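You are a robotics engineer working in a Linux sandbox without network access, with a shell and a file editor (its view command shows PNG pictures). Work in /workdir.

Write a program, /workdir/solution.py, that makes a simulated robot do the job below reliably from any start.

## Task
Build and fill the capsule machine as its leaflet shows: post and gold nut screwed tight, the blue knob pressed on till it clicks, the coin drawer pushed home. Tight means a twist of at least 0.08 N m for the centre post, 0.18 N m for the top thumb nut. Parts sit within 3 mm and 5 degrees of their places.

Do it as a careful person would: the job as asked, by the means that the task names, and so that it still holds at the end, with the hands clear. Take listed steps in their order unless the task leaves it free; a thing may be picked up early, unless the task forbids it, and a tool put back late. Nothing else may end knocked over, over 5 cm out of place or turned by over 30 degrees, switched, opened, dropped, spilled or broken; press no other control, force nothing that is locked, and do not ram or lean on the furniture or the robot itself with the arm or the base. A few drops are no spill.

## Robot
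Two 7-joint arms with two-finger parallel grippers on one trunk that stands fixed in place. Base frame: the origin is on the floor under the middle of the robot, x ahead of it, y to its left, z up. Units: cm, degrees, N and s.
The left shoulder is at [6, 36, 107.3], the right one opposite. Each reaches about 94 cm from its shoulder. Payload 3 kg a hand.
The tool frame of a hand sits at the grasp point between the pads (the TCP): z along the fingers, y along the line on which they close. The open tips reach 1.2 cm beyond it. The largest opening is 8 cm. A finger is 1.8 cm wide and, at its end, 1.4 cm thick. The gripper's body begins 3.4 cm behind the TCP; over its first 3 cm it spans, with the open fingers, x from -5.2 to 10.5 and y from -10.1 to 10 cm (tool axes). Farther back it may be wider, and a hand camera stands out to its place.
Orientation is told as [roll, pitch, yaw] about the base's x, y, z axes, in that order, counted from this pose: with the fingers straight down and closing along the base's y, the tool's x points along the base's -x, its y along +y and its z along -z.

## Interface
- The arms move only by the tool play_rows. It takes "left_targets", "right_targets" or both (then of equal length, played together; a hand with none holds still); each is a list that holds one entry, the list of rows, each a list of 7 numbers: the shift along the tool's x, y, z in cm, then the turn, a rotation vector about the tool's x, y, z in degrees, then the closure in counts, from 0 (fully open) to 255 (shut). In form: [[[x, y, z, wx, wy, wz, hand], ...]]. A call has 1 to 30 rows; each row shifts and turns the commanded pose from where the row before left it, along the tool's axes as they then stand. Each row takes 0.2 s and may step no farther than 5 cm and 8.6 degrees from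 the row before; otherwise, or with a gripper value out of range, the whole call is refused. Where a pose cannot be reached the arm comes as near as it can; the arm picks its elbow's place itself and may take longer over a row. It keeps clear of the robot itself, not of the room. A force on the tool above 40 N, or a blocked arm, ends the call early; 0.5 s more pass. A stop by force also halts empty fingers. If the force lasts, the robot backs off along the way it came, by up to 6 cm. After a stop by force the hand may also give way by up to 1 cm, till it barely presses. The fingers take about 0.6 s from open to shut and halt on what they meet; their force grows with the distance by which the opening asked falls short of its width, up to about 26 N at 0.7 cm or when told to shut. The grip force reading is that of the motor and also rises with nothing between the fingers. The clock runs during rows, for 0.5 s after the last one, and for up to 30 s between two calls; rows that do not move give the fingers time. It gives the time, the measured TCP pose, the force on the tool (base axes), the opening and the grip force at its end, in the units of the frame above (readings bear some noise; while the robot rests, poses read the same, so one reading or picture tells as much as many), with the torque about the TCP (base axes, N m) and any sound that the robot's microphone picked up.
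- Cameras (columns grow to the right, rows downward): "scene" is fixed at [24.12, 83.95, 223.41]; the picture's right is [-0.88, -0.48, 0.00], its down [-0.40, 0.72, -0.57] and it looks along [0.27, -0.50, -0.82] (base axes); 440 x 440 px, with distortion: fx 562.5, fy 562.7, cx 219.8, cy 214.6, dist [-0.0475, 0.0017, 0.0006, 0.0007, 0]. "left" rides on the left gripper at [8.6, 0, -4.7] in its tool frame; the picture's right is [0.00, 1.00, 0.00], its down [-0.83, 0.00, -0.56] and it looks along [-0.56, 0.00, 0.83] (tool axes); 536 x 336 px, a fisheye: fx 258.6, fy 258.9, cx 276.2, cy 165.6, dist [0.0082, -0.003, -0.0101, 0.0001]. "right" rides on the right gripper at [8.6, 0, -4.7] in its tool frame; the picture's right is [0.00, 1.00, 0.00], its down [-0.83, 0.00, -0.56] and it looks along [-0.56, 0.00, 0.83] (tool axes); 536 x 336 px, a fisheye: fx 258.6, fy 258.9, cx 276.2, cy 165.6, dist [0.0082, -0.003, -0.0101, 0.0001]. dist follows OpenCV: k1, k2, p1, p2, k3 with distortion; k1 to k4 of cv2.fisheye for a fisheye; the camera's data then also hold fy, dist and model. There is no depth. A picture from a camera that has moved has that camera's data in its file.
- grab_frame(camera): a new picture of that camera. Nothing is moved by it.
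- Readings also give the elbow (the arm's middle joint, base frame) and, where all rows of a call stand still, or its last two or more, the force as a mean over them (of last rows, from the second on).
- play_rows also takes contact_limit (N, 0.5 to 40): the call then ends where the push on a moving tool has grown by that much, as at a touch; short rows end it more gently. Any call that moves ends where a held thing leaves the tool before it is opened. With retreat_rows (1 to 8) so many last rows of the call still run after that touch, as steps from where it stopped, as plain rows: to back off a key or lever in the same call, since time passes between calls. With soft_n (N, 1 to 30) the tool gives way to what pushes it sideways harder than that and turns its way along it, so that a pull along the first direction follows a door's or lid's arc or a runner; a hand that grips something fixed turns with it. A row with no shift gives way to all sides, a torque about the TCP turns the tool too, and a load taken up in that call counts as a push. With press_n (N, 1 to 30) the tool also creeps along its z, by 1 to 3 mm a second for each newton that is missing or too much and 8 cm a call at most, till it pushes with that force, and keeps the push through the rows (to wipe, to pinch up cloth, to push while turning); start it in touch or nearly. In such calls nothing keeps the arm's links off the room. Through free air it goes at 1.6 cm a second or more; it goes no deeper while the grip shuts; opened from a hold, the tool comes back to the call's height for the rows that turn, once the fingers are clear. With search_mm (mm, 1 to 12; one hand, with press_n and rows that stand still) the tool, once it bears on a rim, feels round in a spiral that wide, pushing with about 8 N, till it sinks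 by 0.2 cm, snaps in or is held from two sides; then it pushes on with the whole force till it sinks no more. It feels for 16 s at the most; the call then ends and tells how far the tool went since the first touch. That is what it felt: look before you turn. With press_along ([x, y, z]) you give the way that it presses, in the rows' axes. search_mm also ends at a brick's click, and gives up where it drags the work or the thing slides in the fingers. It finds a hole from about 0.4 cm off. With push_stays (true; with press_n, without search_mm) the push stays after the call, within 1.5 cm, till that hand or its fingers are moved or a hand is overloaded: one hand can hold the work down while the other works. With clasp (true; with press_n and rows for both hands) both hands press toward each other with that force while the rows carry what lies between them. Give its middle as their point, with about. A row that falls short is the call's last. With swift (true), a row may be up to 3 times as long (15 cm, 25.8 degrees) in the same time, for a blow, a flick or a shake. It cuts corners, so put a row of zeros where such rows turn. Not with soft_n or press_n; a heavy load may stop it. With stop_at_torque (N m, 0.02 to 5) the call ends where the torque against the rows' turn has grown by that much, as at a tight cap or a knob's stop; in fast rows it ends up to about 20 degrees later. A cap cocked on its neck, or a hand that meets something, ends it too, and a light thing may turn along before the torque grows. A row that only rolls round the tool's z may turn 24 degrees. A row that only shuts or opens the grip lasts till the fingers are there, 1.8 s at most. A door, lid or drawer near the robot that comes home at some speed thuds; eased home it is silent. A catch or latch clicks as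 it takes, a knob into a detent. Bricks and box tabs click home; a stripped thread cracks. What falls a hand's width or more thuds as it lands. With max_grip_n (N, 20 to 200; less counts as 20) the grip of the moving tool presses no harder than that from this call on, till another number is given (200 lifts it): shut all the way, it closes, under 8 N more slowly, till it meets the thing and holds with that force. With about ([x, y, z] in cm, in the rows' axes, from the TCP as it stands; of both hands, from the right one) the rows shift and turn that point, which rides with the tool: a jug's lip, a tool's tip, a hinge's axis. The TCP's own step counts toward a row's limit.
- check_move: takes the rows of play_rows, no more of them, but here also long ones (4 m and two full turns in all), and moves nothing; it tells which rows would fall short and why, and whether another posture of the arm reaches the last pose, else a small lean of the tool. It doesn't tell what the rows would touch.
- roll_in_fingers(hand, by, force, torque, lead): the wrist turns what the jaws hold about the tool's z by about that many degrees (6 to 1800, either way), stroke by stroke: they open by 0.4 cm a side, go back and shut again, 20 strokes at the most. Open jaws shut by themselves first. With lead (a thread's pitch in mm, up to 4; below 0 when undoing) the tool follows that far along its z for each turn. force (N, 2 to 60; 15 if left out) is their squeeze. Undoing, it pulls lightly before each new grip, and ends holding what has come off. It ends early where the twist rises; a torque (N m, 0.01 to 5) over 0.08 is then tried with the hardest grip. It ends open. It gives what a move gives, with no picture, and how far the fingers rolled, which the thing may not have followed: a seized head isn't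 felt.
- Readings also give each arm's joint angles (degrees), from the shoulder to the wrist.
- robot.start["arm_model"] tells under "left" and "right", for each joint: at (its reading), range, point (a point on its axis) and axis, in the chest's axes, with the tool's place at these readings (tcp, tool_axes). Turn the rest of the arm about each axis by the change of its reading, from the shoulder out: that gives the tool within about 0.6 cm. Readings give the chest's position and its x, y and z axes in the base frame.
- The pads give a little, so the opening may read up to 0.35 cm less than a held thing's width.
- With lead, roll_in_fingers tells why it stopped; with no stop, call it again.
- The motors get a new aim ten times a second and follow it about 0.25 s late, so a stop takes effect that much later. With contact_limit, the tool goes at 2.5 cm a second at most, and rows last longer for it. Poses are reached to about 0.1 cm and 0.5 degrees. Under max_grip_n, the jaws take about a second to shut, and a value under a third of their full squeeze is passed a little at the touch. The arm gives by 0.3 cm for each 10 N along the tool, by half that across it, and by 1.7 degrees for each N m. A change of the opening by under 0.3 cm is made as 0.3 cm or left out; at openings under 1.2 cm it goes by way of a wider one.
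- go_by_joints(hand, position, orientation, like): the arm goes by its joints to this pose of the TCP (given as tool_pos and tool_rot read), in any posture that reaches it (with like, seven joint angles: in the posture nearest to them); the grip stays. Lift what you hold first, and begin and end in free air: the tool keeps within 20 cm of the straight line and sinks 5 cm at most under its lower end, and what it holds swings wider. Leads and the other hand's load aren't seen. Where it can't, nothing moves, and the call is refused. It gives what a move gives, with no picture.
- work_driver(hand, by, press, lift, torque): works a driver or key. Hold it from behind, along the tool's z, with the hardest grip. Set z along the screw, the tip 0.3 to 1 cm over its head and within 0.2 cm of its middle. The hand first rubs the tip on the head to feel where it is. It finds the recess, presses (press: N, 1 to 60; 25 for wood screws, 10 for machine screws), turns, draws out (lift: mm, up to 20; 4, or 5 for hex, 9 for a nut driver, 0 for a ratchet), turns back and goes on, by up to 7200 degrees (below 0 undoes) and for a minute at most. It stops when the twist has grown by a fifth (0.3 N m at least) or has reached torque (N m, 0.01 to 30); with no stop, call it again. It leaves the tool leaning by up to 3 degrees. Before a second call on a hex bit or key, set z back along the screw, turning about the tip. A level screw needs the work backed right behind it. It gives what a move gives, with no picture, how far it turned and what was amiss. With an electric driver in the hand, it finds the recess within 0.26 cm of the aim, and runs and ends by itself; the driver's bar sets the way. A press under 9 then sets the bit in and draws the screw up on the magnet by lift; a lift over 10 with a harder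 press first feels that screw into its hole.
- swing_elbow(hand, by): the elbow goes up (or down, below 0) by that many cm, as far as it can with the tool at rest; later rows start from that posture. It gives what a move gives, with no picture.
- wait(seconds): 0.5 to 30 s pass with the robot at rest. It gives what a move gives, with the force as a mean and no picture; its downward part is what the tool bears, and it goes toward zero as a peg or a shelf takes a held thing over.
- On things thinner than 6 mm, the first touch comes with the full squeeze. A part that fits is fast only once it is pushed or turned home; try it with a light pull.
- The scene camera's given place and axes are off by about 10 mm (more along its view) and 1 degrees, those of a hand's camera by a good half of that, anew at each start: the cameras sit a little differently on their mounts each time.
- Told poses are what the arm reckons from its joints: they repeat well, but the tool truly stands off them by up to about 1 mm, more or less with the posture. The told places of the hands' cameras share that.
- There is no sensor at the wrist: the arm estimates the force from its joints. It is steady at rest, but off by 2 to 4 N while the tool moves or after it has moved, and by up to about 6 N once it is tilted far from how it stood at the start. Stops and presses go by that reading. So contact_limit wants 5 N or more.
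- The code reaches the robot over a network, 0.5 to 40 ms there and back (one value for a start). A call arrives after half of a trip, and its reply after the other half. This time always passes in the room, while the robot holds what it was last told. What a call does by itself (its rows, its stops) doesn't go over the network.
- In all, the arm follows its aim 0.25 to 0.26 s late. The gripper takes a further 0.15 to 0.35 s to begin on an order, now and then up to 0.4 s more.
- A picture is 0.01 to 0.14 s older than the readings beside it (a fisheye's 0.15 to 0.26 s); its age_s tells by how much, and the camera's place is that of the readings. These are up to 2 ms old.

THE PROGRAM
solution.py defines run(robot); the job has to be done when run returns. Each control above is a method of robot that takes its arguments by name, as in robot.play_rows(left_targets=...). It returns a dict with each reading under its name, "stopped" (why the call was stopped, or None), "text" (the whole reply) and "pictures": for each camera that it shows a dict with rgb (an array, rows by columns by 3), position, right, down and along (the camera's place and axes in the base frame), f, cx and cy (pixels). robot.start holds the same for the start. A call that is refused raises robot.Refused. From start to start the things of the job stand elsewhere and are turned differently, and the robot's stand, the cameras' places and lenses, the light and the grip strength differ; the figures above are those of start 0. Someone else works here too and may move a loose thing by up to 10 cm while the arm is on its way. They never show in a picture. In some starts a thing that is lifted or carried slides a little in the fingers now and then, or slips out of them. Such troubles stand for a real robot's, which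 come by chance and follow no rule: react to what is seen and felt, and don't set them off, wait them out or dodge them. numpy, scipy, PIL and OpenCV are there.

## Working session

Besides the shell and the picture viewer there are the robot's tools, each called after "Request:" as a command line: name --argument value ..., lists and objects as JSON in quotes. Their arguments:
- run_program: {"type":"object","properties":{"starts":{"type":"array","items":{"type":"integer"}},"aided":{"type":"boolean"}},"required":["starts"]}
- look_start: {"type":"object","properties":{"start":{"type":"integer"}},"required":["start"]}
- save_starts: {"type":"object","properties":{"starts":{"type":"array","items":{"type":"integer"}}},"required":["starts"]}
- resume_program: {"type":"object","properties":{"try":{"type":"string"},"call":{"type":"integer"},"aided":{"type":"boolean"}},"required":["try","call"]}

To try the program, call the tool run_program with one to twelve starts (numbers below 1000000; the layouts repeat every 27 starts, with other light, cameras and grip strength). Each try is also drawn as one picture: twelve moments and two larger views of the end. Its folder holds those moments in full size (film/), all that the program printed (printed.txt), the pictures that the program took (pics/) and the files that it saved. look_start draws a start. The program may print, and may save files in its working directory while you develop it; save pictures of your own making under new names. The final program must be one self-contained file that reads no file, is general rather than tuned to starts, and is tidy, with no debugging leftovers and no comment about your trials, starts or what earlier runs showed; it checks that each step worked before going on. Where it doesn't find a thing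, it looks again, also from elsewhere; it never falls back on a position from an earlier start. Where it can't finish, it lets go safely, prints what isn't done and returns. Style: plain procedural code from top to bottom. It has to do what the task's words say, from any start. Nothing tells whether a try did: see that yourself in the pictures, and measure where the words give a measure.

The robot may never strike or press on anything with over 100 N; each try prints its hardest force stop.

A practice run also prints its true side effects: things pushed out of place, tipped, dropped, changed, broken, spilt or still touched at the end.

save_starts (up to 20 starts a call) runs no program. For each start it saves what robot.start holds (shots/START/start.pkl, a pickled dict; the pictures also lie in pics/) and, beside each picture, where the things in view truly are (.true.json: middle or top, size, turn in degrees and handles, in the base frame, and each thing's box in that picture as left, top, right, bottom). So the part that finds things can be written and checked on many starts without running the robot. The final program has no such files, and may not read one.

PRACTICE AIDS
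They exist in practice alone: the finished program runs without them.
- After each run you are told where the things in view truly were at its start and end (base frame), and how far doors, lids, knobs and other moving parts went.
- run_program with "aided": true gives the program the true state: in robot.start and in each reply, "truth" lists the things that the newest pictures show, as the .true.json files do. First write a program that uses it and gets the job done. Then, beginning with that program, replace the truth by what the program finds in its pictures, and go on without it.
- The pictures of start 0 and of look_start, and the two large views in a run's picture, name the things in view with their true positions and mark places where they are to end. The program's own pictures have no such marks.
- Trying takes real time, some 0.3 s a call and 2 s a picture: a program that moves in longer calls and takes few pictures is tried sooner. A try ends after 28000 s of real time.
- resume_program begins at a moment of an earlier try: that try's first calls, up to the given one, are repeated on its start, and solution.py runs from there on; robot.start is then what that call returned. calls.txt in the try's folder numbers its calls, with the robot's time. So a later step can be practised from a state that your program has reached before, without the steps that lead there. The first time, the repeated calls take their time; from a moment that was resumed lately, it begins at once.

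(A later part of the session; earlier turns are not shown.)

```bash
cd /workdir; cut -c1-210 runs/016_start1/log.txt | head -150
```

```text
   0.0 #0 == survey
   0.0 #1     play left {} [51.96, 36.0, 101.31] F [-0.7, -2.5, -0.4] M [0.43, -0.15, 0.14] w 8.0 left joints allow a turn about the tool's z of: [210.0, -120.0]
   2.7 #2     play right {} [66.0, -9.59, 93.02] F [0.5, 1.0, 1.9] M [-0.11, 0.11, -0.17] w 8.0 right joints allow a turn about the tool's z of: [160.0, -250.0]
   5.4 #3     play right {} [66.05, -9.65, 92.94] F [-1.0, 0.5, 2.3] M [-0.06, -0.02, -0.19] w 8.0 right joints allow a turn about the tool's z of: [160.0, -250.0]
   6.1 #4     play right {} [66.06, -9.65, 92.96] F [-0.3, 0.7, 1.3] M [-0.06, 0.03, -0.18] w 8.0 right joints allow a turn about the tool's z of: [160.0, -250.0]
   7.8 #6    look 1 right [66.06 -9.65 92.96]
   7.8 #7     play right {} [73.56, -1.26, 93.21] F [-0.6, 0.9, 0.8] M [-0.03, -0.08, -0.03] w 8.0 right joints allow a turn about the tool's z of: [50.0, -300.0]
  11.2 #8     play right {} [73.65, -1.31, 93.21] F [-1.1, -0.1, 0.4] M [0.09, -0.07, -0.06] w 8.0 right joints allow a turn about the tool's z of: [50.0, -300.0]
  12.9 #10    look 2 right [73.65 -1.34 93.2 ]
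  12.9 #11     play right {} [74.05, -6.16, 92.37] F [-0.9, -0.5, 0.7] M [0.11, -0.07, -0.06] w 8.0 right joints allow a turn about the tool's z of: [130.0, -230.0]
  16.2 #12     play right {} [73.93, -6.09, 92.3] F [-1.6, -0.9, 1.5] M [0.19, -0.17, -0.03] w 8.0 right joints allow a turn about the tool's z of: [130.0, -230.0]
  16.9 #13     play right {} [74.02, -6.17, 92.46] F [-0.8, 1.4, 2.0] M [-0.06, -0.09, -0.06] w 8.0 right joints allow a turn about the tool's z of: [130.0, -230.0]
  18.6 #15    look 3 right [74.01 -6.16 92.44]
  18.6 #16     play right {} [77.31, -9.64, 93.17] F [-1.6, 0.2, 1.1] M [0.02, -0.14, 0.01] w 8.0 right joints allow a turn about the tool's z of: [210.0, -150.0]
  22.9 #18    look 4 right [77.31 -9.63 93.18]
  22.9 #19     play right {} [73.05, -3.97, 93.26] F [-0.3, 0.3, 0.6] M [0.02, 0.06, -0.12] w 8.0 right joints allow a turn about the tool's z of: [290.0, -110.0]
  26.5 #20     play right {} [73.17, -3.91, 93.17] F [-1.5, -0.5, 0.4] M [0.09, -0.06, -0.07] w 8.0 right joints allow a turn about the tool's z of: [290.0, -110.0]
  27.2 #21     play right {} [73.06, -3.85, 93.26] F [-3.2, -0.5, 0.9] M [0.08, -0.15, -0.09] w 8.0 right joints allow a turn about the tool's z of: [290.0, -110.0]
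  28.9 #23    look 5 right [73.07 -3.86 93.25]
  28.9 #23   calib right 0.91 err [-0.05 -0.04 -0.16] dyaw -1 [-0.54 -0.67  0.88 -0.83 -0.5   0.79]
  28.9 #24     play right {} [80.17, -19.99, 96.01] F [-0.5, 1.6, 0.5] M [-0.12, 0.12, -0.26] w 8.0 right joints allow a turn about the tool's z of: [340.0, -70.0]
  31.7 #25     play right {} [79.98, -19.96, 96.0] F [-0.8, 2.2, 2.3] M [-0.18, 0.21, -0.23] w 8.0 right joints allow a turn about the tool's z of: [340.0, -70.0]
  33.4 #27    look 6 right [ 79.99 -19.97  96.  ]
  33.4 #28     play right {} [63.97, -20.03, 95.93] F [-0.7, 1.2, 1.1] M [-0.01, 0.09, -0.26] w 8.0 right joints allow a turn about the tool's z of: [360.0, -90.0]
  35.5 #29     play right {} [63.96, -20.04, 96.02] F [-1.3, -0.1, 0.4] M [0.11, -0.03, -0.26] w 8.0 right joints allow a turn about the tool's z of: [350.0, -80.0]
  36.2 #30     play right {} [63.98, -19.97, 96.03] F [-0.2, 1.1, 2.8] M [-0.05, 0.17, -0.33] w 8.0 right joints allow a turn about the tool's z of: [350.0, -80.0]
  38.0 #32    look 7 right [ 63.99 -19.99  96.02]
  38.0 #32   calib right 0.91 err [-0.05 -0.04 -0.17] dyaw -0 [-0.63 -0.62  0.88 -0.69 -0.25  0.38]
  38.0 #33     play right {} [52.06, -36.0, 100.98] F [-2.2, 2.2, 0.8] M [-0.07, -0.25, -0.06] w 8.0 right joints allow a turn about the tool's z of: [160.0, -210.0]
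  44.6 #34     play right {} [52.04, -36.0, 101.23] F [0.2, 1.5, 2.0] M [-0.02, 0.0, -0.12] w 8.0 right joints allow a turn about the tool's z of: [160.0, -210.0]
  45.3 #35     play right {} [52.01, -36.01, 101.07] F [-0.1, 1.0, 0.8] M [-0.03, -0.03, -0.11] w 8.0 right joints allow a turn about the tool's z of: [160.0, -210.0]
  46.0 #36     play left {} [66.57, 1.03, 92.99] F [-2.4, -0.6, -1.8] M [0.09, -0.34, 0.27] w 8.0 left joints allow a turn about the tool's z of: [240.0, -150.0]
  49.5 #37     play left {} [66.79, 1.08, 92.98] F [-2.9, -0.4, -1.0] M [0.06, -0.4, 0.29] w 8.0 left joints allow a turn about the tool's z of: [240.0, -150.0]
  51.2 #39    look 8 left [66.79  1.07 93.  ]
  51.2 #40     play left {} [69.65, -5.57, 93.23] F [-1.3, -1.1, -0.9] M [0.2, -0.08, 0.17] w 8.0 left joints allow a turn about the tool's z of: [300.0, -50.0]
  55.5 #42    look 9 left [69.64 -5.57 93.23]
  55.5 #43     play left {} [71.92, -1.87, 92.36] F [-0.6, -1.8, -0.5] M [0.19, -0.15, 0.18] w 8.0 left joints allow a turn about the tool's z of: [230.0, -130.0]
  59.9 #45    look 10 left [71.93 -1.86 92.35]
  59.9 #46     play left {} [73.94, 1.83, 93.19] F [-0.9, -1.2, -3.0] M [0.15, -0.3, 0.26] w 8.0 left joints allow a turn about the tool's z of: [150.0, -200.0]
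  63.2 #47     play left {} [73.9, 1.97, 93.19] F [-1.2, -1.6, -3.6] M [0.22, -0.3, 0.22] w 8.0 left joints allow a turn about the tool's z of: [150.0, -200.0]
  63.9 #48     play left {} [73.95, 1.95, 93.19] F [-1.6, -1.5, -2.8] M [0.19, -0.33, 0.23] w 8.0 left joints allow a turn about the tool's z of: [150.0, -200.0]
  65.6 #50    look 11 left [73.96  1.94 93.19]
  65.6 #51     play left {} [70.69, -3.79, 93.22] F [-0.5, 2.1, -3.9] M [0.02, -0.32, -0.07] w 8.0 left joints allow a turn about the tool's z of: [110.0, -290.0]
  69.2 #52     play left {} [70.65, -3.93, 93.27] F [-0.6, 1.9, -3.6] M [0.06, -0.32, -0.01] w 8.0 left joints allow a turn about the tool's z of: [110.0, -290.0]
  69.9 #53     play left {} [70.74, -3.85, 93.14] F [-2.2, 1.8, -3.9] M [0.08, -0.33, -0.01] w 8.0 left joints allow a turn about the tool's z of: [110.0, -290.0]
  72.3 #55    look 12 left [70.74 -3.86 93.04]
  72.3 #55   calib left 0.90 err [ 0.07  0.14 -0.07] dyaw -0 [ 0.29 -0.27 -0.36 -0.45  0.21  0.39]
  72.3 #56     play left {} [79.94, 13.91, 96.22] F [-1.2, 0.3, -2.3] M [-0.03, -0.15, -0.02] w 8.0 left joints allow a turn about the tool's z of: [70.0, -340.0]
  76.1 #57     play left {} [80.02, 14.14, 95.93] F [-0.5, -0.6, -1.8] M [0.07, -0.12, -0.01] w 8.0 left joints allow a turn about the tool's z of: [70.0, -340.0]
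  77.6 #58     play left {} [80.03, 13.91, 96.05] F [-1.2, 0.4, -2.6] M [-0.08, -0.2, -0.07] w 8.0 left joints allow a turn about the tool's z of: [70.0, -340.0]
  79.3 #60    look 13 left [80.04 13.93 96.04]
  79.3 #61     play left {} [77.96, 30.03, 96.05] F [-1.1, -0.1, -3.2] M [0.09, -0.43, -0.05] w 8.0 left joints allow a turn about the tool's z of: [70.0, -340.0]
  81.4 #62     play left {} [77.98, 29.98, 95.94] F [-1.7, -0.5, -3.6] M [0.17, -0.43, -0.02] w 8.0 left joints allow a turn about the tool's z of: [70.0, -340.0]
  82.1 #63     play left {} [78.0, 30.05, 95.94] F [-1.8, -1.4, -3.9] M [0.22, -0.45, 0.11] w 8.0 left joints allow a turn about the tool's z of: [70.0, -340.0]
  84.0 #65    look 14 left [78.   30.02 96.04]
  84.0 #66     play left {} [64.03, 21.92, 95.98] F [-0.7, 0.2, -4.1] M [0.11, -0.42, 0.07] w 8.0 left joints allow a turn about the tool's z of: [90.0, -350.0]
  86.1 #67     play left {} [64.04, 22.02, 95.95] F [-1.5, 0.7, -2.8] M [0.09, -0.38, 0.07] w 8.0 left joints allow a turn about the tool's z of: [90.0, -350.0]
  86.8 #68     play left {} [63.96, 22.01, 96.0] F [-1.3, 0.4, -2.9] M [0.17, -0.4, 0.08] w 8.0 left joints allow a turn about the tool's z of: [90.0, -350.0]
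  88.6 #70    look 15 left [63.97 21.98 95.97]
  88.6 #70   calib left 0.88 err [ 0.07  0.14 -0.08] dyaw -0 [ 0.32 -0.22 -0.36 -0.33  0.16  0.54]
  88.6 #70   stock cpu 4.5 LOST [] [('base', [80.1, -5.3]), ('lid', [83.3, -22.1]), ('wheel', [66.3, 13.0]), ('drawer', [67.1, 27.4]), ('knob', [60.8, 35.1]), ('holder', [77.5, 34.3]), ('post', [77.5, 34.3]), (
  88.6 #70 == look_around
  88.6 #70 == draw_base_near
  88.6 #71     play left {} [52.02, 36.09, 101.23] F [-0.5, -0.9, -2.3] M [0.24, -0.17, 0.19] w 8.0 left joints allow a turn about the tool's z of: [200.0, -160.0]
 102.0 #72     play left {} [51.98, 36.0, 101.23] F [-0.4, -0.4, -2.3] M [0.21, -0.13, 0.17] w 8.0 left joints allow a turn about the tool's z of: [210.0, -160.0]
 102.7 #73   plan base [80.11 -5.35 74.  ] right yaw 27 tilt 10 room 2.0 cpu 1.8
 102.7 #74     play right {} [51.98, -36.05, 101.07] F [-1.6, 2.3, 1.6] M [-0.08, -0.15, -0.11] w 3.25 right joints allow a turn about the tool's z of: [160.0, -210.0]
 104.2 #75     play right {} [80.03, -5.22, 88.7] F [-0.4, 0.7, 2.9] M [-0.07, 0.19, -0.11] w 3.25 right joints allow a turn about the tool's z of: [130.0, -220.0]
 108.0 #76     play right {} [80.18, -5.42, 88.55] F [-1.4, 0.5, 1.1] M [0.0, 0.03, -0.18] w 3.25 right joints allow a turn about the tool's z of: [130.0, -220.0]
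 108.7 #77     play right {} [80.1, -5.3, 88.58] F [-1.3, 0.5, 1.3] M [-0.01, 0.05, -0.2] w 3.25 right joints allow a turn about the tool's z of: [130.0, -220.0]
 110.4 #79    look 16 right [80.1  -5.3  88.73]
 110.4 #79      refit base sup 0.12 seen 193 match 0.42 moved [0.21 0.17 0.  ] err [ 9.17 -3.2  -0.02] dyaw 7
 110.4 #79      refit nut sup 0.45 seen 47 match 0.21 moved [-0.13 -0.09  0.  ] err [-0.1   0.05  0.  ]
 110.4 #79   stock cpu 0.3 LOST ['nut'] [('lid', [83.3, -22.1]), ('wheel', [66.3, 13.0]), ('drawer', [67.1, 27.4]), ('knob', [60.8, 35.1]), ('holder', [77.5, 34.3]), ('post', [77.5, 34.3]), ('capsule', [72.6, -
 110.4 #80     play right {} [80.08, -5.35, 98.75] F [-1.1, 0.1, 0.2] M [0.1, -0.03, -0.14] w 3.25 right joints allow a turn about the tool's z of: [120.0, -220.0]
 113.3 #82    look 17 right [80.08 -5.37 99.  ]
 113.3 #82   stock cpu 0.0 LOST [] [('lid', [83.3, -22.1]), ('wheel', [66.3, 13.0]), ('drawer', [67.1, 27.4]), ('knob', [60.8, 35.1]), ('holder', [77.5, 34.3]), ('post', [77.5, 34.3]), ('capsule', [72.6, -18.5]
 113.3 #82 == look_around
 113.3 #82   !locate False
 113.3 #82 == seat_part wheel
 113.3 #83     play right {} [51.86, -35.84, 101.06] F [-0.6, 0.5, 1.1] M [0.13, 0.01, -0.06] w 3.25 right joints allow a turn about the tool's z of: [160.0, -210.0]
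 120.4 #84     play right {} [51.98, -36.0, 101.16] F [-0.2, 0.8, -0.2] M [0.14, 0.03, -0.12] w 3.25 right joints allow a turn about the tool's z of: [160.0, -210.0]
 121.2 #85   plan wheel [66.34 12.96 74.  ] left yaw -98 tilt -0 room 2.0 cpu 3.6
 121.2 #86     play left {} [51.98, 36.0, 101.26] F [-1.2, -0.4, -1.9] M [0.2, -0.29, 0.01] w 4.41 left joints allow a turn about the tool's z of: [210.0, -160.0]
 122.5 #87     play left {} [66.33, 12.86, 83.48] F [-1.6, 0.3, -0.6] M [0.06, -0.4, 0.13] w 4.41 left joints allow a turn about the tool's z of: [160.0, -230.0]
 127.1 #88     play left {} [66.36, 13.0, 83.6] F [-1.7, 0.4, -0.6] M [0.0, -0.42, 0.11] w 4.41 left joints allow a turn about the tool's z of: [160.0, -230.0]
 127.8 #89     play left {} [66.32, 13.01, 83.42] F [-2.1, 0.6, -0.3] M [-0.04, -0.47, 0.14] w 4.41 left joints allow a turn about the tool's z of: [160.0, -230.0]
 129.6 #91    look 18 left [66.33 13.02 83.5 ]
 129.6 #91      refit wheel sup 0.90 seen 210 match 0.99 moved [-0.01  0.01  0.  ] err [0.04 0.07 0.05] dyaw 0
 129.6 #91      refit tube sup 0.00 seen 0 match 1.00 moved [0. 0. 0.] err [0.06 0.1  0.  ]
 129.6 #92     play left {} [66.37, 12.93, 79.97] F [-1.6, -1.4, -0.1] M [0.17, -0.19, 0.12] w 4.41 left joints allow a turn about the tool's z of: [170.0, -220.0]
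 130.6 #93     play left {} [66.28, 12.93, 79.98] F [-1.0, -1.3, -0.6] M [0.22, -0.14, 0.11] w 4.41 left joints allow a turn about the tool's z of: [170.0, -230.0]
 131.3 #94     play left {'contact_limit': 8} [66.4, 13.07, 76.46] F [-1.5, -0.2, -1.7] M [0.13, -0.22, 0.18] w 4.41 left joints allow a turn about the tool's z of: [170.0, -230.0]
 134.2 #96    look 19 left [66.39 13.07 76.54]
 134.2 #96      refit wheel sup 0.63 seen 164 match 0.99 moved [ 0.02 -0.06  0.  ] err [0.05 0.01 0.05] dyaw -1
 134.2 #96      refit tube sup 0.00 seen 0 match 1.00 moved [0. 0. 0.] err [0.06 0.1  0.  ]
 134.2 #97     play left {} [66.35, 12.91, 76.49] F [-1.0, 0.4, -1.1] M [0.05, -0.24, 0.18] w 4.41 left joints allow a turn about the tool's z of: [160.0, -230.0]
 135.0 #98     play left {} [66.34, 12.88, 76.52] F [-1.0, 0.4, -1.1] M [0.1, -0.18, 0.22] w 4.41 left joints allow a turn about the tool's z of: [160.0, -230.0]
 135.8 #99     play left {} [66.35, 12.88, 76.53] F [-1.4, 0.3, -1.1] M [0.08, -0.22, 0.22] w 2.16 left joints allow a turn about the tool's z of: [160.0, -230.0]
 138.4 #101    look 20 left [66.34 12.88 76.59]
 138.4 #101      refit wheel sup 0.59 seen 138 match 0.98 moved [ 0.   -0.02  0.  ] err [ 0.06 -0.   -0.05] dyaw 1
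 138.4 #101   held w 2.16 off [0.03 0.   0.04] err [ 0.03  0.   -0.05] dyaw 1
 138.4 #103     play left {} [71.12, -2.4, 87.52] F [-0.5, -1.1, -1.6] M [0.05, -0.1, 0.13] w 2.16 left joints allow a turn about the tool's z of: [140.0, -210.0]
 142.6 #105    look 21 left [71.12 -2.39 87.58] held err [0.02 0.04 0.04] dyaw 1
 142.6 #105      refit base sup 0.86 seen 116 match 0.98 moved [0.08 0.14 0.  ] err [ 0.05  0.08 -0.02] dyaw 1
 142.6 #106     play left {} [71.12, -2.32, 87.57] F [-0.6, -1.3, -3.0] M [0.1, -0.1, 0.13] w 2.16 left joints allow a turn about the tool's z of: [150.0, -210.0]
 143.6 #107     play left {} [71.25, -2.2, 87.53] F [-0.9, -1.2, -3.2] M [0.07, -0.16, 0.13] w 2.16 left joints allow a turn about the tool's z of: [150.0, -200.0]
 144.3 #107   over seat [0. 0. 6.] yaw -114
 144.3 #108     play left {'contact_limit': 6} [71.2, -2.17, 85.08] F [-1.6, 0.2, -0.6] M [0.08, -0.23, 0.14] w 2.16 left joints allow a turn about the tool's z of: [150.0, -210.0] stopped in row 8 (left hand):
 146.4 #109     play left {'press_n': 6, 'search_mm': 3} [71.14, -2.35, 82.51] F [-1.4, -2.1, -0.7] M [0.33, -0.26, 0.19] w 2.16 left joints allow a turn about the tool's z of: [150.0, -210.0] the left tool wen
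 151.1 #109   lowered; short [0.04 0.09 0.02]
 151.1 #110     play left {} [71.13, -2.35, 82.5] F [-1.2, -1.9, -1.2] M [0.3, -0.24, 0.17] w 2.96 left joints allow a turn about the tool's z of: [150.0, -210.0]
 152.2 #111     play left {} [71.18, -2.35, 87.58] F [-1.3, -1.5, -1.6] M [0.34, -0.02, 0.13] w 2.96 left joints allow a turn about the tool's z of: [150.0, -210.0]
 154.3 #113    look 22 left [71.17 -2.38 87.61]
 154.3 #113   seated wheel err [-0.02  0.07  0.05] dyaw 1 | base err [ 0.05  0.08 -0.02] dyaw 1
 154.3 #113 == seat_part capsule
 154.3 #114     play left {} [52.11, 36.11, 101.23] F [-1.3, -1.7, -2.0] M [0.26, -0.19, 0.19] w 2.96 left joints allow a turn about the tool's z of: [210.0, -160.0]
 169.1 #115     play left {} [51.99, 35.98, 101.23] F [-2.1, -0.7, -1.1] M [0.15, -0.22, 0.19] w 2.96 left joints allow a turn about the tool's z of: [210.0, -160.0]
 169.8 #116   plan capsule [ 59.08 -11.21  74.  ] right yaw 75 tilt -0 room 2.0 cpu 9.8
 169.8 #117     play right {} [52.0, -36.0, 101.15] F [-1.0, 1.5, 0.0] M [-0.08, -0.12, -0.06] w 4.64 right joints allow a turn about the tool's z of: [160.0, -210.0]
 170.9 #118     play right {} [59.03, -11.17, 83.32] F [-0.6, 1.1, 0.3] M [-0.04, -0.14, -0.04] w 4.64 right joints allow a turn about the tool's z of: [200.0, -200.0]
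 175.0 #119     play right {} [59.05, -11.21, 83.31] F [-1.8, 1.6, 0.9] M [-0.09, -0.28, -0.05] w 4.64 right joints allow a turn about the tool's z of: [200.0, -200.0]
 176.7 #121    look 23 right [ 59.05 -11.21  83.47]
 176.7 #121      refit capsule sup 0.86 seen 43 match 0.89 moved [0.03 0.08 0.  ] err [-0.1   0.07  0.03]
 176.7 #122     play right {} [59.15, -11.19, 79.76] F [-1.0, -1.5, 1.7] M [0.18, -0.06, -0.06] w 4.64 right joints allow a turn about the tool's z of: [200.0, -200.0]
 177.7 #123     play right {} [59.17, -11.08, 79.75] F [0.4, -1.0, 1.3] M [0.12, 0.08, -0.09] w 4.64 right joints allow a turn about the tool's z of: [200.0, -200.0]
 178.4 #124     play right {'contact_limit': 8} [59.08, -11.15, 76.35] F [-2.1, 0.4, 0.3] M [0.05, -0.23, -0.1] w 4.64 right joints allow a turn about the tool's z of: [200.0, -200.0]
 181.3 #126    look 24 right [ 59.05 -11.15  76.52]
 181.3 #126      refit capsule sup 0.67 seen 43 match 0.81 moved [0.05 0.16 0.  ] err [-0.04  0.23  0.03]
 181.3 #127     play right {} [59.12, -10.94, 76.37] F [-1.2, 0.0, 0.4] M [0.06, -0.18, -0.1] w 4.64 right joints allow a turn about the tool's z of: [200.0, -200.0]
 182.2 #128     play right {} [59.2, -10.98, 76.26] F [-0.1, 0.7, 3.9] M [-0.02, -0.03, -0.12] w 4.64 right joints allow a turn about the tool's z of: [200.0, -200.0]
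 182.9 #129     play right {} [59.2, -10.99, 76.25] F [-0.1, 0.7, 3.9] M [0.0, -0.03, -0.13] w 2.65 right joints allow a turn about the tool's z of: [200.0, -200.0]
 185.5 #131    look 25 right [ 59.2  -10.99  76.41]
 185.5 #131      refit capsule sup 0.79 seen 29 match 0.66 moved [-0.02  0.05  0.  ] err [-0.07  0.29 -0.07]
 185.5 #131   held w 2.65 off [-0.06  0.   -0.04] err [ 0.01  0.26 -0.07]
 185.5 #133     play right {} [68.34, -4.3, 86.43] F [-1.5, 0.2, 0.1] M [0.07, -0.18, -0.11] w 2.65 right joints allow a turn about the tool's z of: [150.0, -230.0]
 189.3 #134     play right {} [68.48, -4.34, 86.5] F [-3.6, -1.1, 1.3] M [0.19, -0.38, -0.11] w 2.65 right joints allow a turn about the tool's z of: [150.0, -230.0]
 190.1 #135     play right {} [68.47, -4.33, 86.47] F [-1.4, 0.4, 2.0] M [0.02, -0.21, -0.09] w 2.65 right joints allow a turn about the tool's z of: [150.0, -230.0]
 191.8 #137    look 26 right [68.46 -4.33 86.62] held err [ 0.2   0.1  -0.06]
 191.8 #137      refit base sup 0.81 seen 217 match 0.94 moved [-0.15 -0.14  0.  ] err [-0.1  -0.05 -0.02] dyaw 0
 191.8 #138     play right {} [68.29, -4.46, 86.48] F [-0.2, 0.7, 2.4] M [-0.01, -0.05, -0.09] w 2.65 right joints allow a turn about the tool's z of: [150.0, -230.0]
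 192.7 #138   over seat [-2.4 -2.4  6.4] yaw 37
 192.7 #139     play right {'contact_limit': 6} [68.31, -4.45, 83.42] F [-2.0, 0.5, 1.6] M [0.0, -0.17, 0.01] w 2.65 right joints allow a turn about the tool's z of: [150.0, -230.0] stopped in row 10 (right han
 195.2 #140     play right {'press_n': 6, 'search_mm': 3} [68.43, -4.32, 82.6] F [-0.6, 0.6, 3.0] M [0.02, -0.04, -0.01] w 2.65 right joints allow a turn about the tool's z of: [150.0, -230.0] the right tool we
 199.3 #140   lowered; short [-0.15 -0.14  0.06]
 199.3 #141     play right {} [68.43, -4.32, 82.6] F [-0.3, 0.5, 1.8] M [0.01, -0.04, -0.01] w 3.44 right joints allow a turn about the tool's z of: [150.0, -230.0]
 200.8 #142     play right {} [68.45, -4.28, 87.64] F [-0.5, 1.1, 0.2] M [-0.07, 0.0, -0.06] w 3.44 right joints allow a turn about the tool's z of: [150.0, -230.0]
 202.9 #144    look 27 right [68.45 -4.27 87.8 ]
 202.9 #144   seated capsule err [ 0.03 -0.03  0.03] | base err [-0.1  -0.05 -0.02] dyaw 0
 202.9 #144 == seat_part capsule
```

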